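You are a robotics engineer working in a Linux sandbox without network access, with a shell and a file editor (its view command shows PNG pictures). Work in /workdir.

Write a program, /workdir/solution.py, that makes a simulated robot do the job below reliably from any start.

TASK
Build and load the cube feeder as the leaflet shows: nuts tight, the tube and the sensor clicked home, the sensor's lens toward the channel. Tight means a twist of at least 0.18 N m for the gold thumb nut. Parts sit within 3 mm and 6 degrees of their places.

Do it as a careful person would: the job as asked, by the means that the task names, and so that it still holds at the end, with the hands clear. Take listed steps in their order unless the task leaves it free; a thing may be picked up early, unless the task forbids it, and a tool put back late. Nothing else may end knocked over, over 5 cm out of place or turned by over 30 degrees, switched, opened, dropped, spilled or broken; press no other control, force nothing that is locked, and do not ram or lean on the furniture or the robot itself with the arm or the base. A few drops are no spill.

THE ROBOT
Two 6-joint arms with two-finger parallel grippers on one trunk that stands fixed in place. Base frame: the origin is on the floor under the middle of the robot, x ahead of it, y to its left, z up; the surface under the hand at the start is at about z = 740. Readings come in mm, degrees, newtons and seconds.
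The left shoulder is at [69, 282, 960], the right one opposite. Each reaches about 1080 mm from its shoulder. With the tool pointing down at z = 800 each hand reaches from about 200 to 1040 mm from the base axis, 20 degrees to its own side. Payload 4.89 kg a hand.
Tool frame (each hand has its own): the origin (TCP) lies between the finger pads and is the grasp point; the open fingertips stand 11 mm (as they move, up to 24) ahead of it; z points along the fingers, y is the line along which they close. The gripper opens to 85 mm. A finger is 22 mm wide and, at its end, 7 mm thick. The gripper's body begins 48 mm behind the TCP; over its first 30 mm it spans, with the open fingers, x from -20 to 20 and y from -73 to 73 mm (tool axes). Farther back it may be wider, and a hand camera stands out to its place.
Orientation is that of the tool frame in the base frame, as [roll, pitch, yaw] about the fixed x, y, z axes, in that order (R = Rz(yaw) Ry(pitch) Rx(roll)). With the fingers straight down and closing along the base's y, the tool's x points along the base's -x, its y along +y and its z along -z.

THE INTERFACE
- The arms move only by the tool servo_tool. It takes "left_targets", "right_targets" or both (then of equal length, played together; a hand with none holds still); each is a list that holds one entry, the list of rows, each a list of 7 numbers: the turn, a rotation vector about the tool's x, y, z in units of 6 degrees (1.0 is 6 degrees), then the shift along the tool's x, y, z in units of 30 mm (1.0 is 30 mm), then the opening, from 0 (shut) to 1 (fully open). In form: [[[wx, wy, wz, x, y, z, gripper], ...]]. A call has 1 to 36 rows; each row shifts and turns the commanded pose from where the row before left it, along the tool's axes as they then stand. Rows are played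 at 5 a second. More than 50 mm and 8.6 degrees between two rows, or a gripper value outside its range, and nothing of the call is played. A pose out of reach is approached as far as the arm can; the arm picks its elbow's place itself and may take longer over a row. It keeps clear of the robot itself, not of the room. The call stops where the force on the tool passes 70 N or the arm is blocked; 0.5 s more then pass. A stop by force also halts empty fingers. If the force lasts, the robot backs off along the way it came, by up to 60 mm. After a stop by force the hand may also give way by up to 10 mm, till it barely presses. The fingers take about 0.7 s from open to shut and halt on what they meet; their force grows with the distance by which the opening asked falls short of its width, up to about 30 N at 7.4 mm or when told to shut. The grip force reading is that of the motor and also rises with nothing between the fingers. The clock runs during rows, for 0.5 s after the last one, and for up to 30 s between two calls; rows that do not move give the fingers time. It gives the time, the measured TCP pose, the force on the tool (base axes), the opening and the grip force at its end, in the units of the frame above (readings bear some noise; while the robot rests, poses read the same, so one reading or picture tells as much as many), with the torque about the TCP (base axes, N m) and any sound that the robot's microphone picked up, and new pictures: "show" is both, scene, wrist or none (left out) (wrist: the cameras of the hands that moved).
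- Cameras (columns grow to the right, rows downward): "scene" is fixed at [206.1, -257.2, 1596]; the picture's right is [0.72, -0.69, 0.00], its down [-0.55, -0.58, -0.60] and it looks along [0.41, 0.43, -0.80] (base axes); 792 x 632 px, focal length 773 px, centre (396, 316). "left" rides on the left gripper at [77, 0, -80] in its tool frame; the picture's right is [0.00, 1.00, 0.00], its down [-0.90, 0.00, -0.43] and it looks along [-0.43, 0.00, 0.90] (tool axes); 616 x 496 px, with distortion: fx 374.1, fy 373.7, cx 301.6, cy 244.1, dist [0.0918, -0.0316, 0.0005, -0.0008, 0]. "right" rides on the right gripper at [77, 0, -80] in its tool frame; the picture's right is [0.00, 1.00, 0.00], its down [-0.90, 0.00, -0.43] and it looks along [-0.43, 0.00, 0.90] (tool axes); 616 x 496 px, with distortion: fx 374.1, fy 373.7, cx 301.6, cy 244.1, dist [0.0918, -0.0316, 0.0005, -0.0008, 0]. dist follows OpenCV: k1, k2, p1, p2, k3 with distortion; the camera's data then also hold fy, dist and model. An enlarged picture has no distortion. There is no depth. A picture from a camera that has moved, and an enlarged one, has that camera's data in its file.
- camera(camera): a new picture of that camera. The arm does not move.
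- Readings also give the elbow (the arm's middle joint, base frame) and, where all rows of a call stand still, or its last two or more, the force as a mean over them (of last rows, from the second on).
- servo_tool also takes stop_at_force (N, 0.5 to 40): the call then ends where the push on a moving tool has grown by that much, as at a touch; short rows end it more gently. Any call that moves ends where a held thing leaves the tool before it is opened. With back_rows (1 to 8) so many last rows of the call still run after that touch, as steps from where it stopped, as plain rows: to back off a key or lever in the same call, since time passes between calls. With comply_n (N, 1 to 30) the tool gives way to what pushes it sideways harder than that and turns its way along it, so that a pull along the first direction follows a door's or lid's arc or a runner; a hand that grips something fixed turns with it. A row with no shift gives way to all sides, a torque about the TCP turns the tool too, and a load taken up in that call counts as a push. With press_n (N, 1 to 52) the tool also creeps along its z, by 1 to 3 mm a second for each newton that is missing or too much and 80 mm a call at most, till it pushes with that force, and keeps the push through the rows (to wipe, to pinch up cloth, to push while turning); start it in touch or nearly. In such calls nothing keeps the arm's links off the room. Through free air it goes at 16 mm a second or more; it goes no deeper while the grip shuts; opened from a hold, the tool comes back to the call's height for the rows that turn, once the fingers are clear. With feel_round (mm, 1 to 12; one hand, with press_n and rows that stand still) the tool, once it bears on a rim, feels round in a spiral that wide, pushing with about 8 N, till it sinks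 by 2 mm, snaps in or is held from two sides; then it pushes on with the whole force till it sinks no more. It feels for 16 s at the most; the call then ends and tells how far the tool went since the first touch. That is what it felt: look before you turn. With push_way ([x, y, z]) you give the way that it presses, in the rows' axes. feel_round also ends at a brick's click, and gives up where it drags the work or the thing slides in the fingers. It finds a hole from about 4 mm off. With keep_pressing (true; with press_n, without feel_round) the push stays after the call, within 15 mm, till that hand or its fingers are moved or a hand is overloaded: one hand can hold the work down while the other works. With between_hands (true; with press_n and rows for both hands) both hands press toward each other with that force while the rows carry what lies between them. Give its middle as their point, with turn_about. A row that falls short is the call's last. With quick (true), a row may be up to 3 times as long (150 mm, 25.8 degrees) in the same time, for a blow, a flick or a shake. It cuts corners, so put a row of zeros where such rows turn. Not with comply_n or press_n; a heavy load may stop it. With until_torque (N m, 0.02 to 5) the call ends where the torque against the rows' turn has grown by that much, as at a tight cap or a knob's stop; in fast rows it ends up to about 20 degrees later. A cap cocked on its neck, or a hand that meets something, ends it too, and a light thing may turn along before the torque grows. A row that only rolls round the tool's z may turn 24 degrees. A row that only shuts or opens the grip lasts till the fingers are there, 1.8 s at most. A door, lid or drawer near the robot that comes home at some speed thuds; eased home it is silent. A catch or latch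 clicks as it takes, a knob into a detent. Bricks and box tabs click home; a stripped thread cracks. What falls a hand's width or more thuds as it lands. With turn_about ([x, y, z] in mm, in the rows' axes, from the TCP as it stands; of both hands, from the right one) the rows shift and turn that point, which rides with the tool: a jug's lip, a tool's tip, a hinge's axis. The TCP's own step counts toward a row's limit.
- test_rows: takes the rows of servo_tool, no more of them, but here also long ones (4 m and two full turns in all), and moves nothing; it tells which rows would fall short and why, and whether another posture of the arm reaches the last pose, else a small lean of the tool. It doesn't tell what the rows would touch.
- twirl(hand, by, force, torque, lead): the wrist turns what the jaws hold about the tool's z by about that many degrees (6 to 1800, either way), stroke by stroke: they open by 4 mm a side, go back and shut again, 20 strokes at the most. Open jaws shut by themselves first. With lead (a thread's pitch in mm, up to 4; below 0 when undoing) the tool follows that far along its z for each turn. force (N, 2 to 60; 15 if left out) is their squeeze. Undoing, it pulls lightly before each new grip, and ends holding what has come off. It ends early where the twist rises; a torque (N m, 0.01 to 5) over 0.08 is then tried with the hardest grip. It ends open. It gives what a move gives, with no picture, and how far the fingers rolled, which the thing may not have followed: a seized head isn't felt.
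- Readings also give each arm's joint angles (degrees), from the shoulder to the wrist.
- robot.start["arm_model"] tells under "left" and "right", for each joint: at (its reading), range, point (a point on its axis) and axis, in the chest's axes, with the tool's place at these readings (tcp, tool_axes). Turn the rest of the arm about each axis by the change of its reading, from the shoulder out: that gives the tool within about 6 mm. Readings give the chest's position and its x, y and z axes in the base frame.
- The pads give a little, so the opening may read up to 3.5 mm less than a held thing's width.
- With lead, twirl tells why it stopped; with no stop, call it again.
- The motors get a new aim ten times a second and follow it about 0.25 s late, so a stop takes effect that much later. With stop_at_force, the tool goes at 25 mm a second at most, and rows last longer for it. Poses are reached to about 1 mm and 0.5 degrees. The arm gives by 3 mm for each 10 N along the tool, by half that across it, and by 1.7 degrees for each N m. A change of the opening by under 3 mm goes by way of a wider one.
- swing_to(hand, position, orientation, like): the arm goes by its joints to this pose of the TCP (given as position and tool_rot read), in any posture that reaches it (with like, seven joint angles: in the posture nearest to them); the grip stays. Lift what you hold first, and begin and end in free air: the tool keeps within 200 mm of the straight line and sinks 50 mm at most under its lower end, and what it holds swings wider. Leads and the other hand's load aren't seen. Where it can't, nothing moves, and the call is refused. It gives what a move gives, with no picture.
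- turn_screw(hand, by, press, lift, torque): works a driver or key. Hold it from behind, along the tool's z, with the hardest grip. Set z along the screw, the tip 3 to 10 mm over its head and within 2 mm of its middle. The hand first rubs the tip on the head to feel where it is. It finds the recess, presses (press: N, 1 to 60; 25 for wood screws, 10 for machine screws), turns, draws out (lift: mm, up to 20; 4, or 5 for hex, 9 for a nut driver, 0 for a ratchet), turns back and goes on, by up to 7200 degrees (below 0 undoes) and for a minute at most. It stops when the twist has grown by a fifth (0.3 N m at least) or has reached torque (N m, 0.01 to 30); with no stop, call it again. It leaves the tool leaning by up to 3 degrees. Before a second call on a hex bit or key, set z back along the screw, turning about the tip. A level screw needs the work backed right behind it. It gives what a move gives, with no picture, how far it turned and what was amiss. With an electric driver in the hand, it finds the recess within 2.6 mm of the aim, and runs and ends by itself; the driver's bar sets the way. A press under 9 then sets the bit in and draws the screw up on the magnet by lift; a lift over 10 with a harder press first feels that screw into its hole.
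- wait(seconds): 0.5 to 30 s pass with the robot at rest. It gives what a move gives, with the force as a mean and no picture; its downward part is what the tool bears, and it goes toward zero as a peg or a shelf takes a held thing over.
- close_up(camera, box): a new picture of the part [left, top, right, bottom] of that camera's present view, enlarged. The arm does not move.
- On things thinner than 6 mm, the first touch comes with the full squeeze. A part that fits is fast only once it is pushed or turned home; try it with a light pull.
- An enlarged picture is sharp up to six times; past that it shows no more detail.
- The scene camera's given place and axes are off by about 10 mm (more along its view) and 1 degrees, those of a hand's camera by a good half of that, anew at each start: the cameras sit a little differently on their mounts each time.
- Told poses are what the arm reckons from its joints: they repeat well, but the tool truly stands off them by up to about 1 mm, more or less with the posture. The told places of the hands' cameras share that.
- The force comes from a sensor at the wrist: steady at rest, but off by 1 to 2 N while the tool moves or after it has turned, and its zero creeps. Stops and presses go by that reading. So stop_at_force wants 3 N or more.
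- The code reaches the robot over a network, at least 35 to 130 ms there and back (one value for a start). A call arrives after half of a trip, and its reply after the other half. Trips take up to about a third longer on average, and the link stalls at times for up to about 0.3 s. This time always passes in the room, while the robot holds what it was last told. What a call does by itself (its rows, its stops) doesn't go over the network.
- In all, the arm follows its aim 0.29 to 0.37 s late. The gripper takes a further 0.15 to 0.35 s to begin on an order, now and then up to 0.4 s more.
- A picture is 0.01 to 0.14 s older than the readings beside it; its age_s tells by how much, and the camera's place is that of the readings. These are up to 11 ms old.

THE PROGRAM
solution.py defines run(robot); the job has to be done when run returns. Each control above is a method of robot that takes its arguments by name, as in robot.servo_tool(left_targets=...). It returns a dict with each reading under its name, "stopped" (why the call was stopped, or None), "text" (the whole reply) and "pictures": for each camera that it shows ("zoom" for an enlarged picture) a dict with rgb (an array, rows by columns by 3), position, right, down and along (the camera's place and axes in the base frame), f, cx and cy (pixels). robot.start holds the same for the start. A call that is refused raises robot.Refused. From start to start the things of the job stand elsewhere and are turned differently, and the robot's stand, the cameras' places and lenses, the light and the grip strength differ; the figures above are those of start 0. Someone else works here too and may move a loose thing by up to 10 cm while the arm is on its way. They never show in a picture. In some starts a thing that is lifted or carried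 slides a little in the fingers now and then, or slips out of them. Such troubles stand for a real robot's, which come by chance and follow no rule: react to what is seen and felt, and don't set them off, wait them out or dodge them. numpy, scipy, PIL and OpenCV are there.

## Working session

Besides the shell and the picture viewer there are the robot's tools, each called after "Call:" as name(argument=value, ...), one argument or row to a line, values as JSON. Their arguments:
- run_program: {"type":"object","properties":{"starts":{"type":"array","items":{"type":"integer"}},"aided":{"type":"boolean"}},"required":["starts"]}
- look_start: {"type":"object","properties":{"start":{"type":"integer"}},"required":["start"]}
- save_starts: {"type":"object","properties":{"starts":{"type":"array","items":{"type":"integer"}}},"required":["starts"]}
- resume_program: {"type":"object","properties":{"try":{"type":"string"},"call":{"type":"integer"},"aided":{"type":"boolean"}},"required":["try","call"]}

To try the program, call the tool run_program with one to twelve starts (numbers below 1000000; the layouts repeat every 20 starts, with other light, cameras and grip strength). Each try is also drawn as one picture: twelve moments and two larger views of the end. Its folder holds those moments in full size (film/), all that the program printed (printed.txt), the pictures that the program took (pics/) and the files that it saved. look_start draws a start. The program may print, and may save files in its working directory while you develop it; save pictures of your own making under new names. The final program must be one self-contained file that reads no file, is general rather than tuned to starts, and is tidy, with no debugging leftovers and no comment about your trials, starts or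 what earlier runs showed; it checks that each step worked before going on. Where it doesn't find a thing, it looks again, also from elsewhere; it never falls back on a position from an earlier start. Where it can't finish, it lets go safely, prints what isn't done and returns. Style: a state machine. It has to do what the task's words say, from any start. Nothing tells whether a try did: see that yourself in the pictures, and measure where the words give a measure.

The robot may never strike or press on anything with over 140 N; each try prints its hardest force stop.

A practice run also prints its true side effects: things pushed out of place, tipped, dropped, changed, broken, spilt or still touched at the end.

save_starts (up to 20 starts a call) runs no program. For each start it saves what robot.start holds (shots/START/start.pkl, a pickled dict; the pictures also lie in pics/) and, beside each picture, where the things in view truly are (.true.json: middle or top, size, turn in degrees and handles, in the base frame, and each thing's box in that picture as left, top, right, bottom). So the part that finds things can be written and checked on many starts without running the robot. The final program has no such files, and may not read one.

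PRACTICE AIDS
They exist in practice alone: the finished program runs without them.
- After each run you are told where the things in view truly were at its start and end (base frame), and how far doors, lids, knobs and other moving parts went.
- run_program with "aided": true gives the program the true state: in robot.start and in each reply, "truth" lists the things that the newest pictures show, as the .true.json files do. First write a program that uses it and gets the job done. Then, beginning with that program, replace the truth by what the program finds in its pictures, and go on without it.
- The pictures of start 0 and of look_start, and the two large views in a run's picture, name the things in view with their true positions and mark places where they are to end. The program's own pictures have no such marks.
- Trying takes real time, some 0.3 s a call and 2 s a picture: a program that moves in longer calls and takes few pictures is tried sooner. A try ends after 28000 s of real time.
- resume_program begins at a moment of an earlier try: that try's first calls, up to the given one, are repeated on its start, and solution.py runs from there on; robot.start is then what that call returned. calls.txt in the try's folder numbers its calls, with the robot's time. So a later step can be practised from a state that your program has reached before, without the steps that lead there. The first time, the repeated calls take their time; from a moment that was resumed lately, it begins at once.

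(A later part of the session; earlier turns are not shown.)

Call:
run_program(
  starts=[60,61,62,63,64,65,66,67,68,69],
  aided=true,
)

```text
start 60: the program ran to its end; ended at 1713 s after 729 calls; force stops 0; side effects: none; picture: runs/037_start60/film.png
truly, at the start (base frame, mm): blue pusher middle [532.0, 277.0, 765.0], turned -168.0 degrees; orange bridge middle [774.0, 337.0, 751.0], turned 29.0 degrees; purple cube middle [716.0, -4.0, 752.0], turned -70.0 degrees; white cube middle [839.0, 123.0, 752.0], turned 33.0 degrees; pink cube middle [673.0, -59.0, 752.0], turned 73.0 degrees; steel weight middle [470.0, 130.0, 762.0], turned 9.0 degrees; gold thumb nut middle [807.0, 219.0, 747.0], turned -107.0 degrees; gold thumb nut middle [500.0, 17.0, 747.0], turned 39.0 degrees; magazine tube middle [638.0, -249.0, 771.0], turned 133.0 degrees; green sensor middle [679.0, 438.0, 762.0], turned -127.0 degrees; sensor stand middle [665.0, 505.0, 748.0], turned -90.0 degrees; feeder leaflet middle [979.0, 137.0, 873.0], turned -91.0 degrees
truly, at the end (base frame, mm): blue pusher middle [695.0, 209.0, 783.0], turned -90.0 degrees; orange bridge middle [695.0, 160.0, 796.0], turned -89.0 degrees; purple cube middle [696.0, 160.0, 770.0], turned 2.0 degrees; white cube middle [696.0, 161.0, 795.0], turned -22.0 degrees; pink cube middle [694.0, 161.0, 820.0], turned -179.0 degrees; steel weight middle [694.0, 160.0, 855.0], turned 0.0 degrees; gold thumb nut middle [751.0, 160.0, 800.0], turned 39.0 degrees; gold thumb nut middle [639.0, 160.0, 800.0], turned 9.0 degrees; magazine tube middle [695.0, 160.0, 824.0], turned 91.0 degrees; sensor stand middle [665.0, 505.0, 748.0], turned -90.0 degrees
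done 10 real 2001 s {'servo_tool': 869, 'camera': 113, 'close_up': 174, 'twirl': 249}
CARRY: the fingers are empty x10; GRASP: the white cube didn't come up freely x1

start 61: the program ran to its end; ended at 1766 s after 720 calls; force stops 0; side effects: none; picture: runs/037_start61/film.png
truly, at the start (base frame, mm): blue pusher middle [531.0, 445.0, 765.0], turned -162.0 degrees; orange bridge middle [818.0, 446.0, 751.0], turned -1.0 degrees; purple cube middle [840.0, -289.0, 752.0], turned 151.0 degrees; white cube middle [709.0, -154.0, 752.0], turned -33.0 degrees; pink cube middle [645.0, -251.0, 752.0], turned 28.0 degrees; steel weight middle [739.0, -224.0, 762.0], turned 125.0 degrees; gold thumb nut middle [694.0, -55.0, 747.0], turned 118.0 degrees; gold thumb nut middle [540.0, -64.0, 747.0], turned -121.0 degrees; magazine tube middle [854.0, -141.0, 771.0], turned -139.0 degrees; green sensor middle [601.0, 54.0, 762.0], turned -16.0 degrees
truly, at the end (base frame, mm): blue pusher middle [745.0, 160.0, 783.0], turned -90.0 degrees; orange bridge middle [745.0, 111.0, 796.0], turned -90.0 degrees; purple cube middle [746.0, 108.0, 770.0], turned -152.0 degrees; white cube middle [744.0, 111.0, 795.0], turned -89.0 degrees; pink cube middle [745.0, 110.0, 820.0], turned 2.0 degrees; steel weight middle [745.0, 111.0, 855.0], turned 0.0 degrees; gold thumb nut middle [801.0, 110.0, 800.0], turned 134.0 degrees; gold thumb nut middle [689.0, 110.0, 800.0], turned -173.0 degrees; magazine tube middle [745.0, 111.0, 824.0], turned -180.0 degrees; green sensor middle [793.0, 35.0, 772.0], turned -90.0 degrees; sensor stand middle [715.0, 455.0, 748.0], turned -90.0 degrees
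done 10 real 2247 s {'servo_tool': 893, 'camera': 112, 'close_up': 186, 'twirl': 297}
CARRY: the fingers are empty x10; INSERT: the bridge stopped 20.0 mm above its seat x1; GRASP: the nut is no longer where it was x1

start 62: the program ran to its end; ended at 2493 s after 903 calls; force stops 0; side effects: none; picture: runs/037_start62/film.png
truly, at the start (base frame, mm): blue pusher middle [898.0, -26.0, 765.0], turned -93.0 degrees; orange bridge middle [699.0, 200.0, 751.0], turned -97.0 degrees; purple cube middle [662.0, -23.0, 752.0], turned 2.0 degrees; white cube middle [925.0, 121.0, 752.0], turned -154.0 degrees; pink cube middle [525.0, -196.0, 752.0], turned -120.0 degrees; steel weight middle [836.0, -158.0, 762.0], turned 53.0 degrees; gold thumb nut middle [911.0, -280.0, 747.0], turned 49.0 degrees; gold thumb nut middle [704.0, -283.0, 747.0], turned 81.0 degrees; magazine tube middle [770.0, -353.0, 771.0], turned 87.0 degrees; green sensor middle [971.0, 315.0, 762.0], turned 28.0 degrees; sensor stand middle [765.0, 355.0, 748.0], turned -90.0 degrees
truly, at the end (base frame, mm): blue pusher middle [795.0, 59.0, 783.0], turned -90.0 degrees; orange bridge middle [795.0, 10.0, 796.0], turned -89.0 degrees; purple cube middle [707.0, -35.0, 758.0], turned 51.0 degrees; white cube middle [795.0, 9.0, 770.0], turned 178.0 degrees; pink cube middle [525.0, -196.0, 752.0], turned -120.0 degrees; steel weight middle [836.0, -158.0, 762.0], turned 53.0 degrees; gold thumb nut middle [851.0, 10.0, 800.0], turned 43.0 degrees; gold thumb nut middle [739.0, 10.0, 800.0], turned 23.0 degrees; magazine tube middle [795.0, 10.0, 824.0], turned -90.0 degrees; green sensor middle [843.0, -65.0, 772.0], turned -90.0 degrees; black thumb nut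 middle [675.0, 695.0, 747.0], turned 90.0 degrees; sensor stand middle [765.0, 355.0, 748.0], turned -90.0 degrees
done 14 real 3283 s {'servo_tool': 1126, 'camera': 145, 'close_up': 223, 'twirl': 358}
CARRY: the fingers are empty x10; GRASP: the fingers are empty x1; not right: the purple cube stays off its place x1; the white cube doesn't show anywhere x1; FAILED white cube in the tube x1

start 63: the program ran to its end; ended at 2049 s after 734 calls; force stops 0; side effects: none; picture: runs/037_start63/film.png
truly, at the start (base frame, mm): blue pusher middle [807.0, 298.0, 765.0], turned 46.0 degrees; orange bridge middle [680.0, 338.0, 751.0], turned -56.0 degrees; purple cube middle [820.0, -14.0, 752.0], turned 63.0 degrees; white cube middle [818.0, 201.0, 752.0], turned 153.0 degrees; pink cube middle [947.0, -284.0, 752.0], turned -56.0 degrees; steel weight middle [839.0, 52.0, 762.0], turned 147.0 degrees; gold thumb nut middle [695.0, -202.0, 747.0], turned -52.0 degrees; gold thumb nut middle [889.0, -175.0, 747.0], turned 57.0 degrees; magazine tube middle [536.0, 68.0, 771.0], turned 173.0 degrees; green sensor middle [518.0, 133.0, 762.0], turned -141.0 degrees; sensor stand middle [665.0, 455.0, 748.0], turned -90.0 degrees; feeder leaflet middle [974.0, 110.0, 873.0], turned -90.0 degrees
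truly, at the end (base frame, mm): blue pusher middle [696.0, 160.0, 783.0], turned -90.0 degrees; orange bridge middle [695.0, 110.0, 796.0], turned -89.0 degrees; purple cube middle [696.0, 110.0, 770.0], turned 91.0 degrees; white cube middle [695.0, 109.0, 795.0], turned 179.0 degrees; pink cube middle [695.0, 110.0, 820.0], turned 0.0 degrees; steel weight middle [696.0, 110.0, 855.0], turned -89.0 degrees; gold thumb nut middle [639.0, 110.0, 800.0], turned 167.0 degrees; gold thumb nut middle [751.0, 110.0, 800.0], turned 117.0 degrees; magazine tube middle [695.0, 110.0, 824.0], turned -180.0 degrees; sensor stand middle [665.0, 455.0, 748.0], turned -90.0 degrees; scrap tray middle [715.0, 650.0, 751.0], turned -93.0 degrees
done 10 real 2520 s {'servo_tool': 875, 'camera': 110, 'close_up': 175, 'twirl': 490}
GRASP: the pusher is no longer where it was x1; CARRY: the fingers are empty x10

start 64: the program ran to its end; ended at 2041 s after 756 calls; force stops 0; side effects: none; picture: runs/037_start64/film.png
truly, at the start (base frame, mm): blue pusher middle [864.0, 208.0, 765.0], turned 4.0 degrees; orange bridge middle [553.0, 93.0, 751.0], turned -13.0 degrees; purple cube middle [802.0, -292.0, 752.0], turned -106.0 degrees; white cube middle [888.0, 73.0, 752.0], turned -29.0 degrees; pink cube middle [523.0, -180.0, 752.0], turned 174.0 degrees; steel weight middle [546.0, -122.0, 762.0], turned -46.0 degrees; gold thumb nut middle [781.0, -101.0, 747.0], turned -80.0 degrees; gold thumb nut middle [883.0, -186.0, 747.0], turned -110.0 degrees; magazine tube middle [609.0, -79.0, 771.0], turned -130.0 degrees; green sensor middle [862.0, 3.0, 762.0], turned -164.0 degrees; sensor stand middle [715.0, 405.0, 748.0], turned -90.0 degrees
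truly, at the end (base frame, mm): orange bridge middle [746.0, 60.0, 796.0], turned -89.0 degrees; purple cube middle [745.0, 59.0, 770.0], turned 93.0 degrees; white cube middle [746.0, 60.0, 795.0], turned -1.0 degrees; pink cube middle [745.0, 60.0, 820.0], turned 28.0 degrees; steel weight middle [746.0, 60.0, 855.0], turned 2.0 degrees; gold thumb nut middle [689.0, 60.0, 800.0], turned -72.0 degrees; gold thumb nut middle [801.0, 60.0, 800.0], turned -73.0 degrees; magazine tube middle [746.0, 60.0, 824.0], turned 1.0 degrees; sensor stand middle [715.0, 405.0, 748.0], turned -90.0 degrees; black thumb nut middle [625.0, 745.0, 747.0], turned 90.0 degrees; scrap tray middle [765.0, 600.0, 751.0], turned -93.0 degrees
done 10 real 2361 s {'servo_tool': 882, 'camera': 110, 'close_up': 191, 'twirl': 320}
CARRY: the fingers are empty x10; GRASP: the sensor is no longer where it was x1; GRASP: the purple cube is no longer where it was x1

start 65: the program ran to its end; ended at 2216 s after 878 calls; force stops 0; side effects: none; picture: runs/037_start65/film.png
truly, at the start (base frame, mm): blue pusher middle [865.0, 153.0, 765.0], turned 82.0 degrees; orange bridge middle [639.0, 224.0, 751.0], turned -40.0 degrees; purple cube middle [886.0, 21.0, 752.0], turned 101.0 degrees; white cube middle [828.0, -168.0, 752.0], turned -163.0 degrees; pink cube middle [693.0, -58.0, 752.0], turned -125.0 degrees; steel weight middle [617.0, 49.0, 762.0], turned 40.0 degrees; gold thumb nut middle [843.0, 70.0, 747.0], turned 174.0 degrees; gold thumb nut middle [743.0, -256.0, 747.0], turned 140.0 degrees; magazine tube middle [761.0, -84.0, 771.0], turned -97.0 degrees; green sensor middle [572.0, 371.0, 762.0], turned -66.0 degrees; sensor stand middle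 [715.0, 455.0, 748.0], turned -90.0 degrees
truly, at the end (base frame, mm): blue pusher middle [745.0, 160.0, 783.0], turned -90.0 degrees; orange bridge middle [745.0, 111.0, 796.0], turned 90.0 degrees; purple cube middle [744.0, 110.0, 770.0], turned 90.0 degrees; white cube middle [746.0, 111.0, 795.0], turned 180.0 degrees; pink cube middle [746.0, 112.0, 820.0], turned 180.0 degrees; steel weight middle [746.0, 111.0, 855.0], turned -89.0 degrees; gold thumb nut middle [689.0, 110.0, 800.0], turned 97.0 degrees; gold thumb nut middle [801.0, 110.0, 800.0], turned -98.0 degrees; magazine tube middle [745.0, 111.0, 824.0], turned -90.0 degrees; green sensor middle [793.0, 35.0, 772.0], turned -90.0 degrees; sensor stand middle [715.0, 455.0, 748.0], turned -90.0 degrees
done 10 real 3127 s {'servo_tool': 1053, 'camera': 122, 'close_up': 221, 'twirl': 307}
CARRY: the fingers are empty x13

start 66: the program ran to its end; ended at 1654 s after 776 calls; force stops 0; side effects: feeder nut2 on the floor; picture: runs/037_start66/film.png
truly, at the start (base frame, mm): blue pusher middle [663.0, 315.0, 765.0], turned 89.0 degrees; orange bridge middle [470.0, 183.0, 751.0], turned 5.0 degrees; purple cube middle [678.0, -273.0, 752.0], turned 153.0 degrees; white cube middle [616.0, -262.0, 752.0], turned 78.0 degrees; pink cube middle [764.0, -61.0, 752.0], turned 178.0 degrees; steel weight middle [792.0, 87.0, 762.0], turned 12.0 degrees; gold thumb nut middle [548.0, 55.0, 747.0], turned -64.0 degrees; gold thumb nut middle [588.0, -167.0, 747.0], turned -109.0 degrees; magazine tube middle [716.0, -154.0, 771.0], turned 38.0 degrees; green sensor middle [609.0, 275.0, 762.0], turned 125.0 degrees; sensor stand middle [615.0, 405.0, 748.0], turned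 -90.0 degrees; scrap tray middle [665.0, 600.0, 751.0], turned -93.0 degrees; feeder leaflet middle [926.0, 94.0, 873.0], turned -91.0 degrees
truly, at the end (base frame, mm): blue pusher middle [645.0, 110.0, 783.0], turned -90.0 degrees; orange bridge middle [646.0, 60.0, 796.0], turned -90.0 degrees; purple cube middle [646.0, 60.0, 770.0], turned 82.0 degrees; white cube middle [646.0, 59.0, 795.0], turned 0.0 degrees; pink cube middle [646.0, 60.0, 820.0], turned 175.0 degrees; steel weight middle [646.0, 59.0, 855.0], turned -1.0 degrees; gold thumb nut middle [589.0, 60.0, 800.0], turned -124.0 degrees; magazine tube middle [645.0, 60.0, 824.0], turned -90.0 degrees; green sensor middle [693.0, -15.0, 772.0], turned -89.0 degrees; sensor stand middle [615.0, 405.0, 748.0], turned -90.0 degrees; scrap tray middle [665.0, 600.0, 751.0], turned -93.0 degrees; black thumb nut middle [525.0, 745.0, 747.0], turned 90.0 degrees
done 9 real 2043 s {'servo_tool': 901, 'camera': 123, 'close_up': 176, 'twirl': 208}
CARRY: the fingers are empty x10; the nut doesn't show anywhere x1; FAILED second nut tight x1; GRASP: the white cube is no longer where it was x1; GRASP: the weight is no longer where it was x1

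start 67: the program ran to its end; ended at 1841 s after 727 calls; force stops 0; side effects: none; picture: runs/037_start67/film.png
truly, at the start (base frame, mm): blue pusher middle [737.0, 223.0, 765.0], turned 74.0 degrees; orange bridge middle [541.0, 162.0, 751.0], turned -81.0 degrees; purple cube middle [511.0, 1.0, 752.0], turned 67.0 degrees; white cube middle [838.0, 16.0, 752.0], turned -50.0 degrees; pink cube middle [814.0, -80.0, 752.0], turned -74.0 degrees; steel weight middle [732.0, -156.0, 762.0], turned -2.0 degrees; gold thumb nut middle [794.0, -127.0, 747.0], turned -86.0 degrees; gold thumb nut middle [491.0, -295.0, 747.0], turned -48.0 degrees; magazine tube middle [486.0, -216.0, 771.0], turned -114.0 degrees; green sensor middle [801.0, 148.0, 762.0], turned 107.0 degrees; sensor stand middle [665.0, 355.0, 748.0], turned -90.0 degrees; feeder leaflet middle [974.0, 10.0, 873.0], turned -90.0 degrees
truly, at the end (base frame, mm): blue pusher middle [695.0, 60.0, 783.0], turned -90.0 degrees; orange bridge middle [695.0, 10.0, 796.0], turned -90.0 degrees; purple cube middle [694.0, 10.0, 770.0], turned 90.0 degrees; white cube middle [695.0, 11.0, 795.0], turned -2.0 degrees; pink cube middle [695.0, 11.0, 820.0], turned -163.0 degrees; steel weight middle [695.0, 10.0, 855.0], turned 1.0 degrees; gold thumb nut middle [639.0, 10.0, 800.0], turned -77.0 degrees; gold thumb nut middle [751.0, 10.0, 800.0], turned -14.0 degrees; magazine tube middle [695.0, 10.0, 824.0], turned 180.0 degrees; sensor stand middle [665.0, 355.0, 748.0], turned -90.0 degrees; black thumb nut middle [575.0, 695.0, 747.0], turned 90.0 degrees; scrap tray middle [715.0, 550.0, 751.0], turned -93.0 degrees
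done 10 real 2194 s {'servo_tool': 889, 'camera': 108, 'close_up': 184, 'twirl': 369}
CARRY: the fingers are empty x12; GRASP: the bridge is no longer where it was x1; GRASP: the fingers are empty x1; GRASP: the tube is no longer where it was x1

start 68: the program ran to its end; ended at 2065 s after 682 calls; force stops 0; side effects: none; picture: runs/037_start68/film.png
truly, at the start (base frame, mm): blue pusher middle [649.0, 339.0, 765.0], turned 116.0 degrees; orange bridge middle [812.0, 396.0, 751.0], turned -178.0 degrees; purple cube middle [656.0, -291.0, 752.0], turned -72.0 degrees; white cube middle [861.0, 208.0, 752.0], turned -47.0 degrees; pink cube middle [491.0, -97.0, 752.0], turned 98.0 degrees; steel weight middle [700.0, -37.0, 762.0], turned 63.0 degrees; gold thumb nut middle [676.0, -95.0, 747.0], turned 52.0 degrees; gold thumb nut middle [591.0, -98.0, 747.0], turned -180.0 degrees; magazine tube middle [734.0, -158.0, 771.0], turned -145.0 degrees; green sensor middle [851.0, 288.0, 762.0], turned -11.0 degrees; sensor stand middle [715.0, 455.0, 748.0], turned -90.0 degrees
truly, at the end (base frame, mm): blue pusher middle [745.0, 159.0, 783.0], turned -91.0 degrees; orange bridge middle [745.0, 110.0, 796.0], turned 90.0 degrees; white cube middle [898.0, 225.0, 752.0], turned -64.0 degrees; pink cube middle [491.0, -97.0, 752.0], turned 98.0 degrees; steel weight middle [700.0, -37.0, 762.0], turned 63.0 degrees; gold thumb nut middle [801.0, 110.0, 800.0], turned -69.0 degrees; gold thumb nut middle [689.0, 110.0, 800.0], turned 126.0 degrees; magazine tube middle [745.0, 110.0, 824.0], turned -180.0 degrees; green sensor middle [793.0, 35.0, 772.0], turned -89.0 degrees; sensor stand middle [715.0, 455.0, 748.0],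 turned -90.0 degrees
done 9 real 3093 s {'servo_tool': 937, 'camera': 96, 'close_up': 178, 'twirl': 431}
CARRY: the fingers are empty x7; TIGHTEN: the nut didn't come tight x1; VERIFY: the nut is not home x1; the white cube doesn't show anywhere x1; FAILED white cube in the tube x1

start 69: the program ran to its end; ended at 2506 s after 846 calls; force stops 0; side effects: none; picture: runs/037_start69/film.png
truly, at the start (base frame, mm): blue pusher middle [663.0, 299.0, 765.0], turned -5.0 degrees; orange bridge middle [855.0, 403.0, 751.0], turned -155.0 degrees; purple cube middle [814.0, -152.0, 752.0], turned 92.0 degrees; white cube middle [529.0, 0.0, 752.0], turned -6.0 degrees; pink cube middle [806.0, -28.0, 752.0], turned 36.0 degrees; steel weight middle [549.0, -149.0, 762.0], turned -93.0 degrees; gold thumb nut middle [706.0, -279.0, 747.0], turned -51.0 degrees; gold thumb nut middle [895.0, -281.0, 747.0], turned -113.0 degrees; magazine tube middle [639.0, -111.0, 771.0], turned 85.0 degrees; green sensor middle [486.0, 109.0, 762.0], turned -139.0 degrees; sensor stand middle [665.0, 405.0, 748.0], turned -90.0 degrees; feeder leaflet middle [976.0, 83.0, 873.0], turned -91.0 degrees
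truly, at the end (base frame, mm): blue pusher middle [695.0, 109.0, 783.0], turned -90.0 degrees; orange bridge middle [695.0, 61.0, 796.0], turned 90.0 degrees; white cube middle [694.0, 60.0, 795.0], turned 90.0 degrees; pink cube middle [746.0, 39.0, 762.0], turned 172.0 degrees; steel weight middle [549.0, -149.0, 762.0], turned -93.0 degrees; gold thumb nut middle [639.0, 60.0, 800.0], turned 18.0 degrees; gold thumb nut middle [751.0, 60.0, 800.0], turned -89.0 degrees; magazine tube middle [695.0, 61.0, 824.0], turned 0.0 degrees; green sensor middle [743.0, -15.0, 772.0], turned -90.0 degrees; sensor stand middle [665.0, 405.0, 748.0], turned -90.0 degrees; scrap tray middle [715.0, 600.0, 751.0], turned -93.0 degrees
done 8 real 3335 s {'servo_tool': 1092, 'camera': 140, 'close_up': 185, 'twirl': 285}
CARRY: the fingers are empty x9; DRAG: the nut can't be got at x3; DRAG: the pink cube can't be got at x12; FAILED pink cube in the tube x1
```

```bash
cd /workdir; ls; wc -l src/*.py; ls runs 2>/dev/null | tail -15; cat dev/build.py
```

```text
dev
pics
runs
shots
solution.py
src
src_v1
src_v2
src_v3
src_v4
src_v5
src_v6
start0
    91 src/a_geom.py
   153 src/b_shape.py
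   196 src/c_parts.py
   228 src/d_view.py
   255 src/e_find.py
    83 src/f_hand.py
   211 src/g_arm.py
   215 src/h_bench.py
   678 src/i_job.py
  2110 total
036_start126
036_start127
036_start128
036_start129
036_start130
037_start60
037_start61
037_start62
037_start63
037_start64
037_start65
037_start66
037_start67
037_start68
037_start69
"""build.py [final] | [resume RUN CALL [hookfile]]"""
import sys,glob,pickle,base64,zlib
src=''.join(open(f).read() for f in sorted(glob.glob('/workdir/src/*.py')))
a=sys.argv[1:]
if a[:1]==['final']:
    src=''.join(l for l in src.splitlines(True) if '#DEV' not in l)
else:
    src+=open('/workdir/dev/tap.py').read()
    if a[:1]==['resume']:
        L=pickle.load(open(f'/workdir/runs/{a[1]}/log.pkl','rb')); n=int(a[2])
        _,st,fr=([s for s in L["states"] if s[0]==n] or [s for s in L["states"] if s[0]<n][::-1])[0]
        last=[c[3] for c in L['calls'] if c[0]<=n and 'left_position' in c[3]][-1]
        last={k:v for k,v in last.items() if k not in('truth','pictures')}
        blob=base64.b64encode(zlib.compress(pickle.dumps(dict(count=n,state=st,frozen=fr,start=L['start'],last=last))))
        src+=f'\nRESUME=pickle.loads(zlib.decompress(base64.b64decode({blob!r})))\n'
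        if len(a)>3: src+=open(a[3]).read()
        print('resume at',st)
open('/workdir/solution.py','w').write(src); compile(src,'solution.py','exec'); print(len(src.splitlines()),'lines')
```

```bash
cd /workdir; python dev/build.py final; cat src/a_geom.py src/b_shape.py src/c_parts.py
```

```text
2086 lines
import copy
import itertools
from collections import Counter
from dataclasses import dataclass
from enum import Enum, auto
from functools import cached_property, lru_cache

import cv2
import numpy as np
from scipy.optimize import least_squares
from scipy.spatial.transform import Rotation


# ---------------------------------------------------------------- poses
# Lengths are in mm and angles in degrees; a pose is a 4 x 4 matrix.

def shift(x=0.0, y=0.0, z=0.0):
    pose = np.eye(4)
    pose[:3, 3] = x, y, z
    return pose


def turn(x=0.0, y=0.0, z=0.0):
    """The pose that turns by a rotation vector."""
    pose = np.eye(4)
    pose[:3, :3] = cv2.Rodrigues(np.radians(np.array([x, y, z], float)))[0]
    return pose


def inverse(pose):
    back = np.eye(4)
    back[:3, :3] = pose[:3, :3].T
    back[:3, 3] = -pose[:3, 3] @ pose[:3, :3]
    return back


def apply(pose, points):
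    return np.asarray(points, float) @ pose[:3, :3].T + pose[:3, 3]


def position(pose):
    return pose[:3, 3].copy()


def moved_to(pose, point):
    return shift(*(np.asarray(point) - pose[:3, 3])) @ pose


def rotation_vector(pose):
    return Rotation.from_matrix(pose[:3, :3]).as_rotvec(degrees=True)


def angle_between(first, second):
    cosine = (np.sum(first[:3, :3] * second[:3, :3]) - 1) / 2
    return float(np.degrees(np.arccos(np.clip(cosine, -1, 1))))


def distance_between(first, second):
    return float(np.linalg.norm(first[:3, 3] - second[:3, 3]))


def near(first, second, distance, angle):
    return distance_between(first, second) < distance and angle_between(first, second) < angle


def heading(pose):
    return float(np.degrees(np.arctan2(pose[1, 0], pose[0, 0])))


def lean(pose):
    """The angle between a pose's z axis and the upward vertical."""
    return float(np.degrees(np.arccos(np.clip(pose[2, 2], -1, 1))))


def nudged(pose, change, pivot=(0, 0, 0)):
    """The pose shifted and turned (six numbers, outer axes) about one of its own points."""
    centre = apply(pose, pivot)
    return shift(*(centre + change[:3])) @ turn(*change[3:]) @ shift(*-centre) @ pose


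def wrapped(angle):
    return (angle + 180) % 360 - 180


def unit(vectors):
    return vectors / (np.linalg.norm(vectors, axis=-1, keepdims=True) + 1e-12)


POINTING_DOWN = turn(y=180)     # the tool, fingers down, its camera on the robot's side


# ---------------------------------------------------------------- shapes

def rectangle(x0, x1, y0, y1):
    return np.array([[x0, y0], [x1, y0], [x1, y1], [x0, y1]], float)


def square(side, x=0.0, y=0.0):
    return rectangle(x - side / 2, x + side / 2, y - side / 2, y + side / 2)


def circle(diameter, x=0.0, y=0.0):
    angles = np.linspace(0, 2 * np.pi, 23, endpoint=False)      # a prime number, out of step with any knurl
    return np.column_stack([x + diameter / 2 * np.cos(angles), y + diameter / 2 * np.sin(angles)])


@dataclass
class Block:
    """A convex solid: normals @ point <= offsets holds inside it."""
    corners: np.ndarray
    normals: np.ndarray
    offsets: np.ndarray
    painted: bool


class Shape:
    """A rigid thing as convex blocks and as points along its edges.

    Painted blocks bear the colour by which the thing is found.
    """

    def __init__(self, spacing):
        self.spacing = spacing
        self.blocks = []
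        self._edges = []

    def edge(self, start, end, face, other_face, rounding=0.0, smooth=False):
        """An edge between two faces; a smooth one shows only in the outline."""
        count = max(1, int(np.linalg.norm(end - start) / self.spacing + 0.37))
        for share in (np.arange(count) + 0.5) / count:
            self._edges.append([*(start + share * (end - start)), *unit(end - start),
                                *face, *other_face, smooth, rounding])

    @staticmethod
    def _sides(outline):
        runs = np.roll(outline, -1, axis=0) - outline
        return unit(np.column_stack([runs[:, 1], -runs[:, 0], np.zeros(len(runs))]))

    def loop(self, outline, z, facing=1, walls=False, rounding=0.0):
        """A level outline that faces up or down: a mark, a hole's rim or, with walls, a solid's."""
        corners = np.column_stack([outline, np.full(len(outline), z)])
        level = (0, 0, facing)
        for start, end, side in zip(corners, np.roll(corners, -1, axis=0), self._sides(outline)):
            self.edge(start, end, level, side if walls else level, rounding)
        return self

    def block(self, outline, z0, z1, painted=False):
        """A solid whose edges are not looked for."""
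        sides = self._sides(outline)
        corners = np.array([[x, y, z] for z in (z0, z1) for x, y in outline])
        offsets = np.array([*np.sum(sides[:, :2] * outline, axis=1), z1, -z0])
        self.blocks.append(Block(corners, np.vstack([sides, [0, 0, 1], [0, 0, -1]]), offsets, painted))
        return self

    def walls(self, outline, z0, z1, foot=True, rounding=0.0):
        """The edges of an upright solid."""
        sides, smooth = self._sides(outline), len(outline) > 8
        for (x, y), side, before in zip(outline, sides, np.roll(sides, 1, axis=0)):
            self.edge(np.array([x, y, z0]), np.array([x, y, z1]), side, before, 0.0 if smooth else rounding, smooth)
        if foot:
            self.loop(outline, z0, -1, True, rounding)
        return self.loop(outline, z1, 1, True, rounding)

    def prism(self, outline, z0, z1, painted=False, foot=True, rounding=0.0):
        return self.block(outline, z0, z1, painted).walls(outline, z0, z1, foot, rounding)

    def ring(self, outer, inner, z0, z1, painted=False):
        """A rectangular solid with a rectangular hole through it."""
        (x0, y0), (x1, y1), (u0, v0), (u1, v1) = outer[0], outer[2], inner[0], inner[2]
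        for wall in ((x0, x1, y0, v0), (x0, x1, v1, y1), (x0, u0, y0, y1), (u1, x1, y0, y1)):
            self.block(rectangle(*wall), z0, z1, painted)
        return self.walls(outer, z0, z1)

    def join(self, other, pose):
        axes = pose[:3, :3].T
        for block in other.blocks:
            normals = block.normals @ axes
            self.blocks.append(Block(apply(pose, block.corners), normals,
                                     block.offsets + normals @ pose[:3, 3], block.painted))
        if other._edges:
            table = other.table
            self._edges += np.column_stack([apply(pose, table[:, :3]), table[:, 3:6] @ axes, table[:, 6:9] @ axes,
                                            table[:, 9:12] @ axes, table[:, 12:]]).tolist()
        return self

    @cached_property
    def table(self):
        """One row for each edge point: place, direction, two face normals, smoothness, rounding."""
        return np.array(self._edges, float)

    @cached_property
    def corners(self):
        return np.vstack([block.corners for block in self.blocks])

    @cached_property
    def middle(self):
        return (self.corners.min(axis=0) + self.corners.max(axis=0)) / 2

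    @cached_property
    def size(self):
        return np.ptp(self.corners, axis=0)

    @cached_property
    def radius(self):
        return float(np.linalg.norm(self.corners - self.middle, axis=1).max())

    def entries(self, eye, sights, grown=0.0):
        """For each block, at what multiple of each line of sight it is entered (all in the shape's frame)."""
        found = []
        for block in self.blocks:
            rate = sights @ block.normals.T + 1e-12
            crossing = (block.offsets + grown - block.normals @ eye) / rate
            enter = np.where(rate < 0, crossing, 0).max(axis=1, initial=0)
            leave = np.where(rate > 0, crossing, np.inf).min(axis=1)
            found.append(np.where(enter < leave, enter, np.inf))
        return np.array(found)

    def hides(self, points, eye, grown=-0.15):
        return self.entries(eye, points - eye, grown).min(axis=0) < 1

    def seen_from(self, eye):
        """The rows of the edge points that show from a point in the shape's frame."""
        table = self.table
        sight = eye - table[:, :3]
        first = np.sum(sight * table[:, 6:9], axis=1) > 0
        second = np.sum(sight * table[:, 9:12], axis=1) > 0
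        rows = np.flatnonzero(np.where(table[:, 12] > 0, first != second, first | second))
        return rows[~self.hides(table[rows, :3], eye)]

    def rounded(self, rows, eye):
        """Where these edge points appear to be, given that the edges are rounded off."""
        table = self.table[rows]
        first, second, sight = table[:, 6:9], table[:, 9:12], eye - table[:, :3]
        grazed = unit(np.cross(table[:, 3:6], sight))
        grazed *= np.sign(np.sum(grazed * (first + second), axis=1, keepdims=True))
        outline = np.sum(sight * first, axis=1) * np.sum(sight * second, axis=1) < 0
        bulge = np.where(outline[:, None], grazed, unit(first + second))
        return table[:, :3] + table[:, 13:] * (bulge - first - second)

    def gaps(self, points):
        """How far each point (in the shape's frame) is from it, at the least."""
        return np.min([(points @ block.normals.T - block.offsets).max(axis=1) for block in self.blocks], axis=0)


# ---------------------------------------------------------------- the kit
# A part's origin is the middle of its foot. The feeder's x runs along the channel to the outlet.

FLOOR = 18      # the height of the channel's floor


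def feeder_shape():
    shape = Shape(5).prism(rectangle(-104.3, 104.3, -74.3, 74.3), 0, 10.4, foot=False, rounding=0.9)
    channel = rectangle(-98, 99.7, -23.9, 23.9)
    shape.block(channel, 10.4, FLOOR).loop(channel, 10.4, -1, walls=True)
    shape.prism(rectangle(-98, -88.3, -13.9, 13.9), FLOOR, 44.3, painted=True)
    shape.ring(square(21, 74.85, 47.87), square(12.6, 74.85, 47.87), 10.4, 22)
    arrow = np.array([(42.5, -3), (70, -3), (70, -9), (87.3, 0), (70, 9), (70, 3), (42.5, 3)])
    shape.loop(arrow - (0, 48.1), 10.4)
    for side in (-1, 1):
        wall = sorted((13.9 * side, 23.9 * side))
        shape.prism(rectangle(-98, 29.85, *wall), FLOOR, 44.3, foot=False)
        shape.prism(rectangle(29.85, 99.7, *wall), FLOOR, 25.3, foot=False)
        shape.prism(circle(18, 0, 56 * side), 10.4, 44.9, foot=False)
        shape.prism(circle(6, 0, 56 * side), 44.9, 63.8, foot=False)
        for end in (-1, 1):
            shape.prism(square(18, 113.7 * end, 50 * side), 0, 3.6, foot=False, rounding=0.9)
    return shape


def leaflet_shape():
    """The sheet leans back from the middle of its lower edge, along y; the wall stands behind it."""
    shape = Shape(8).join(Shape(8).prism(rectangle(-210, 210, 0, 303), -2, 0, painted=True, foot=False), SHEET)
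    return shape.block(rectangle(-900, 900, 195, 250), 0, 900)


def pusher_shape():
    shape = Shape(2.5).prism(rectangle(-35, 35, -12.5, 12.5), 0, 24, painted=True, rounding=0.5)
    return shape.prism(circle(9.5, -23), 24, 35).prism(circle(18, -23), 35, 49.5)


def sensor_shape():
    shape = Shape(1.5).prism(square(11.6), 0, 14).prism(rectangle(-11, 11, -12, 12), 14, 44, painted=True, rounding=2.3)
    triangle = np.array([(0, -8.3), (6.85, 7.3), (-6.85, 7.3)])
    shape.loop(triangle, 44.1).block(triangle, 44, 44.1)
    return shape.join(Shape(1.5).block(circle(11), 0, 0.1), shift(0, -12, 23.5) @ turn(x=90))


def bridge_shape():
    shape = Shape(3).ring(rectangle(-25, 25, -70, 70), square(27.5), 0, 8, painted=True)
    shape.ring(square(44.2), square(34.6), 8, 22, painted=True).loop(square(38.1), 22)
    return shape.loop(square(27.5), 0).loop(circle(7.75, 0, 56), 8).loop(circle(7.75, 0, -56), 8)


def nut_shape():
    return Shape(2).prism(circle(14), 0, 5, painted=True).prism(circle(25.5), 5, 15, painted=True).loop(circle(6.6), 15)


def tube_shape():
    return Shape(3).ring(square(34.2), square(27.5), 0, 62, painted=True).loop(square(27.5), 0)


def cube_shape():
    return Shape(2).prism(square(25), 0, 25, painted=True, rounding=0.8)


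def weight_shape():
    shape = Shape(2).prism(square(24.6), 0, 17.7, rounding=0.4).prism(circle(7.6), 17.7, 28.3, painted=True)
    return shape.prism(circle(16), 28.3, 44.3, painted=True, rounding=1)


def stand_shape():
    return Shape(3).prism(square(50), 0, 5, painted=True).ring(square(21), square(12.6), 5, 17, painted=True)


SHEET = shift(z=1.5) @ turn(x=61)
UPRIGHT = (np.eye(4),)
UPSIDE_DOWN = (turn(x=180),)
SIDEWAYS = (turn(x=90), turn(x=-90), turn(y=90), turn(y=-90))


@dataclass(frozen=True)
class Handle:
    """A place where a part can be gripped."""
    point: tuple
    width: float
    twist: int      # the jaws' turn about the part's z
    roll: int       # 90 where they close along its z
    flat: float     # how far from the point a pad still has a hold


def handles(points, width, twists, roll=0, flat=0.0):
    return tuple(Handle(point, width, twist, roll, flat) for point in points for twist in twists)


@dataclass(frozen=True, eq=False)
class Kind:
    name: str
    shape: Shape
    colour: str
    symmetry: int               # the turn about its z that leaves it the same
    rests: tuple = UPRIGHT      # the ways it may lie
    alike: tuple = UPRIGHT      # the ways up in which it is the same
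    count: int = 1
    handles: tuple = ()         # by which it is fitted
    spare_handles: tuple = ()   # by which it is freed or stood up

    def same_poses(self, pose):
        """The poses that look like this one."""
        return [pose @ shift(*self.shape.middle) @ way @ turn(z=twist) @ shift(*-self.shape.middle)
                for way in self.alike for twist in range(0, 360, max(self.symmetry, 30))]

    def either_way(self, pose):
        """This pose and, for an upright thing that has a front and a back, the one easily mistaken for it."""
        return [pose, pose @ turn(z=180)] if self.symmetry == 360 and lean(pose) < 30 else [pose]

    def right_way_up(self, pose):
        """Of the poses that look like this one, the most upright; a round thing gets a level y axis."""
        pose = min(self.same_poses(pose), key=lambda same: round(lean(same), 3))
        return pose @ turn(z=np.degrees(np.arctan2(pose[2, 1], pose[2, 0]))) if self.symmetry == ROUND else pose

    def turned_like(self, pose, other):
        """A pose of this kind, turned as its symmetry allows so as to be nearest to another."""
        twist = heading(inverse(pose) @ other)
        return pose @ turn(z=round(twist / self.symmetry) * self.symmetry)


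ROUND = 1
ALONG_Y, ALONG_X = (0, 180), (90, 270)
QUARTERS = ALONG_Y + ALONG_X

FEEDER = Kind("feeder", feeder_shape(), "red", 360)
LEAFLET = Kind("leaflet", leaflet_shape(), "cream", 360)
STAND = Kind("sensor stand", stand_shape(), "tan", 90)
PUSHER = Kind("pusher", pusher_shape(), "blue", 360, UPRIGHT + SIDEWAYS + (turn(y=153),),
              handles=handles([(-23, 0, 42)], 18, range(90, 271, 30)),
              spare_handles=handles([(x, 0, 12) for x in (-22, 0, 22)], 25, ALONG_Y, flat=7)
              + handles([(x, 0, 12) for x in (2, 22)], 24, ALONG_Y, roll=90, flat=7)
              + handles([(0, 0, 12)], 70, ALONG_X, flat=7) + handles([(-23, 0, 42)], 18, QUARTERS))
SENSOR = Kind("sensor", sensor_shape(), "green", 360, UPRIGHT + SIDEWAYS + UPSIDE_DOWN,
              handles=handles([(0, 0, 31)], 22, ALONG_X) + handles([(0, 0, 39)], 24, ALONG_Y),
              spare_handles=handles([(0, 0, 23), (0, 0, 35)], 22, ALONG_X, flat=5)
              + handles([(0, 0, 23), (0, 0, 35)], 24, ALONG_Y, flat=5) + handles([(0, 0, 22)], 44, ALONG_Y, roll=90))
BRIDGE = Kind("bridge", bridge_shape(), "orange", 180, UPRIGHT + (turn(x=80), turn(y=90)) + UPSIDE_DOWN,
              handles=handles([(0, 0, 20)], 44.2, QUARTERS),
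              spare_handles=handles([(0, y, 4) for y in (-56, -28, 0, 28, 56)], 50, ALONG_X)
              + handles([(0, 0, 20)], 44.2, QUARTERS))
NUT = Kind("nut", nut_shape(), "gold", ROUND, UPRIGHT + SIDEWAYS[2:3] + UPSIDE_DOWN, count=2,
           handles=handles([(0, 0, 13.5)], 25.5, range(0, 360, 30)),
           spare_handles=handles([(0, 0, 7), (0, 0, 12)], 25.5, range(0, 360, 30))
           + handles([(0, 0, 1.5)], 14, range(0, 360, 30)) + handles([(0, 0, 7.5)], 15, ALONG_Y, roll=90, flat=5))
TUBE = Kind("tube", tube_shape(), "glass", 90, UPRIGHT + SIDEWAYS[:1],
            handles=handles([(0, 0, 44)], 34.2, QUARTERS),
            spare_handles=handles([(0, 0, z) for z in (14, 31, 48)], 34.2, QUARTERS, flat=9)
            + handles([(0, 0, 31)], 62, ALONG_Y, roll=90, flat=9))
END_FOR_END = shift(z=TUBE.shape.size[2]) @ turn(x=180)     # the tube's ends look alike, but only one clicks
CUBES = [Kind(f"{name} cube", cube_shape(), colour, 90, UPRIGHT, UPRIGHT + SIDEWAYS + UPSIDE_DOWN,
              handles=handles([(0, 0, 21)], 25, QUARTERS),
              spare_handles=handles([(0, 0, 12.5)], 25, QUARTERS, flat=9))
         for name, colour in (("purple", "purple"), ("white", "cream"), ("pink", "pink"))]
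WEIGHT = Kind("weight", weight_shape(), "black", 90, UPRIGHT + SIDEWAYS[:1],
              handles=handles([(0, 0, 36)], 16, range(0, 360, 45)),
              spare_handles=handles([(0, 0, 9)], 25, QUARTERS, flat=5) + handles([(0, 0, 36)], 16, QUARTERS)
              + handles([(0, 0, 22.25)], 44.5, ALONG_Y, roll=90))
LOOSE_KINDS = [PUSHER, SENSOR, BRIDGE, NUT, STAND, TUBE, *CUBES, WEIGHT]


class Joint(Enum):
    LAID = auto()
    CLICKED = auto()
    SCREWED = auto()
    DROPPED = auto()


@dataclass(frozen=True)
class Step:
    """One step of the leaflet. The seat, and the rim that the part passes first, are in the frame of its base."""
    title: str
    kind: Kind
    joint: Joint
    base: Kind
    seat: tuple
    rim: float


PUSHER_PLACE = -51.4    # its middle, as the leaflet shows it
PUSHER_LEAD = 1.7       # it is set this much nearer to the tube, where it checks the first cube's bounce
SHOVE = Step("first cube shoved under the tube", PUSHER, Joint.LAID, FEEDER, (PUSHER_PLACE + 2.6, 0, FLOOR), 44.5)
STEPS = [
    Step("pusher in the channel", PUSHER, Joint.LAID, FEEDER, (PUSHER_PLACE + PUSHER_LEAD, 0, FLOOR), 44.5),
    Step("sensor clicked into its socket", SENSOR, Joint.CLICKED, FEEDER, (74.85, 47.87, 10), 22),
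    Step("bridge on the studs", BRIDGE, Joint.LAID, FEEDER, (0, 0, 45), 65),
    Step("first nut tight", NUT, Joint.SCREWED, FEEDER, (0, -56, 53), 65),
    Step("second nut tight", NUT, Joint.SCREWED, FEEDER, (0, 56, 53), 65),
    Step("tube clicked into the bridge", TUBE, Joint.CLICKED, BRIDGE, (0, 0, 8), 22),
    *(Step(f"{cube.name} in the tube", cube, Joint.DROPPED, BRIDGE, (0, 0, 25 * layer - 27), 70)
      for layer, cube in enumerate(CUBES)),
    Step("weight on the cubes", WEIGHT, Joint.LAID, BRIDGE, (0, 0, 47.3), 70),
]
```

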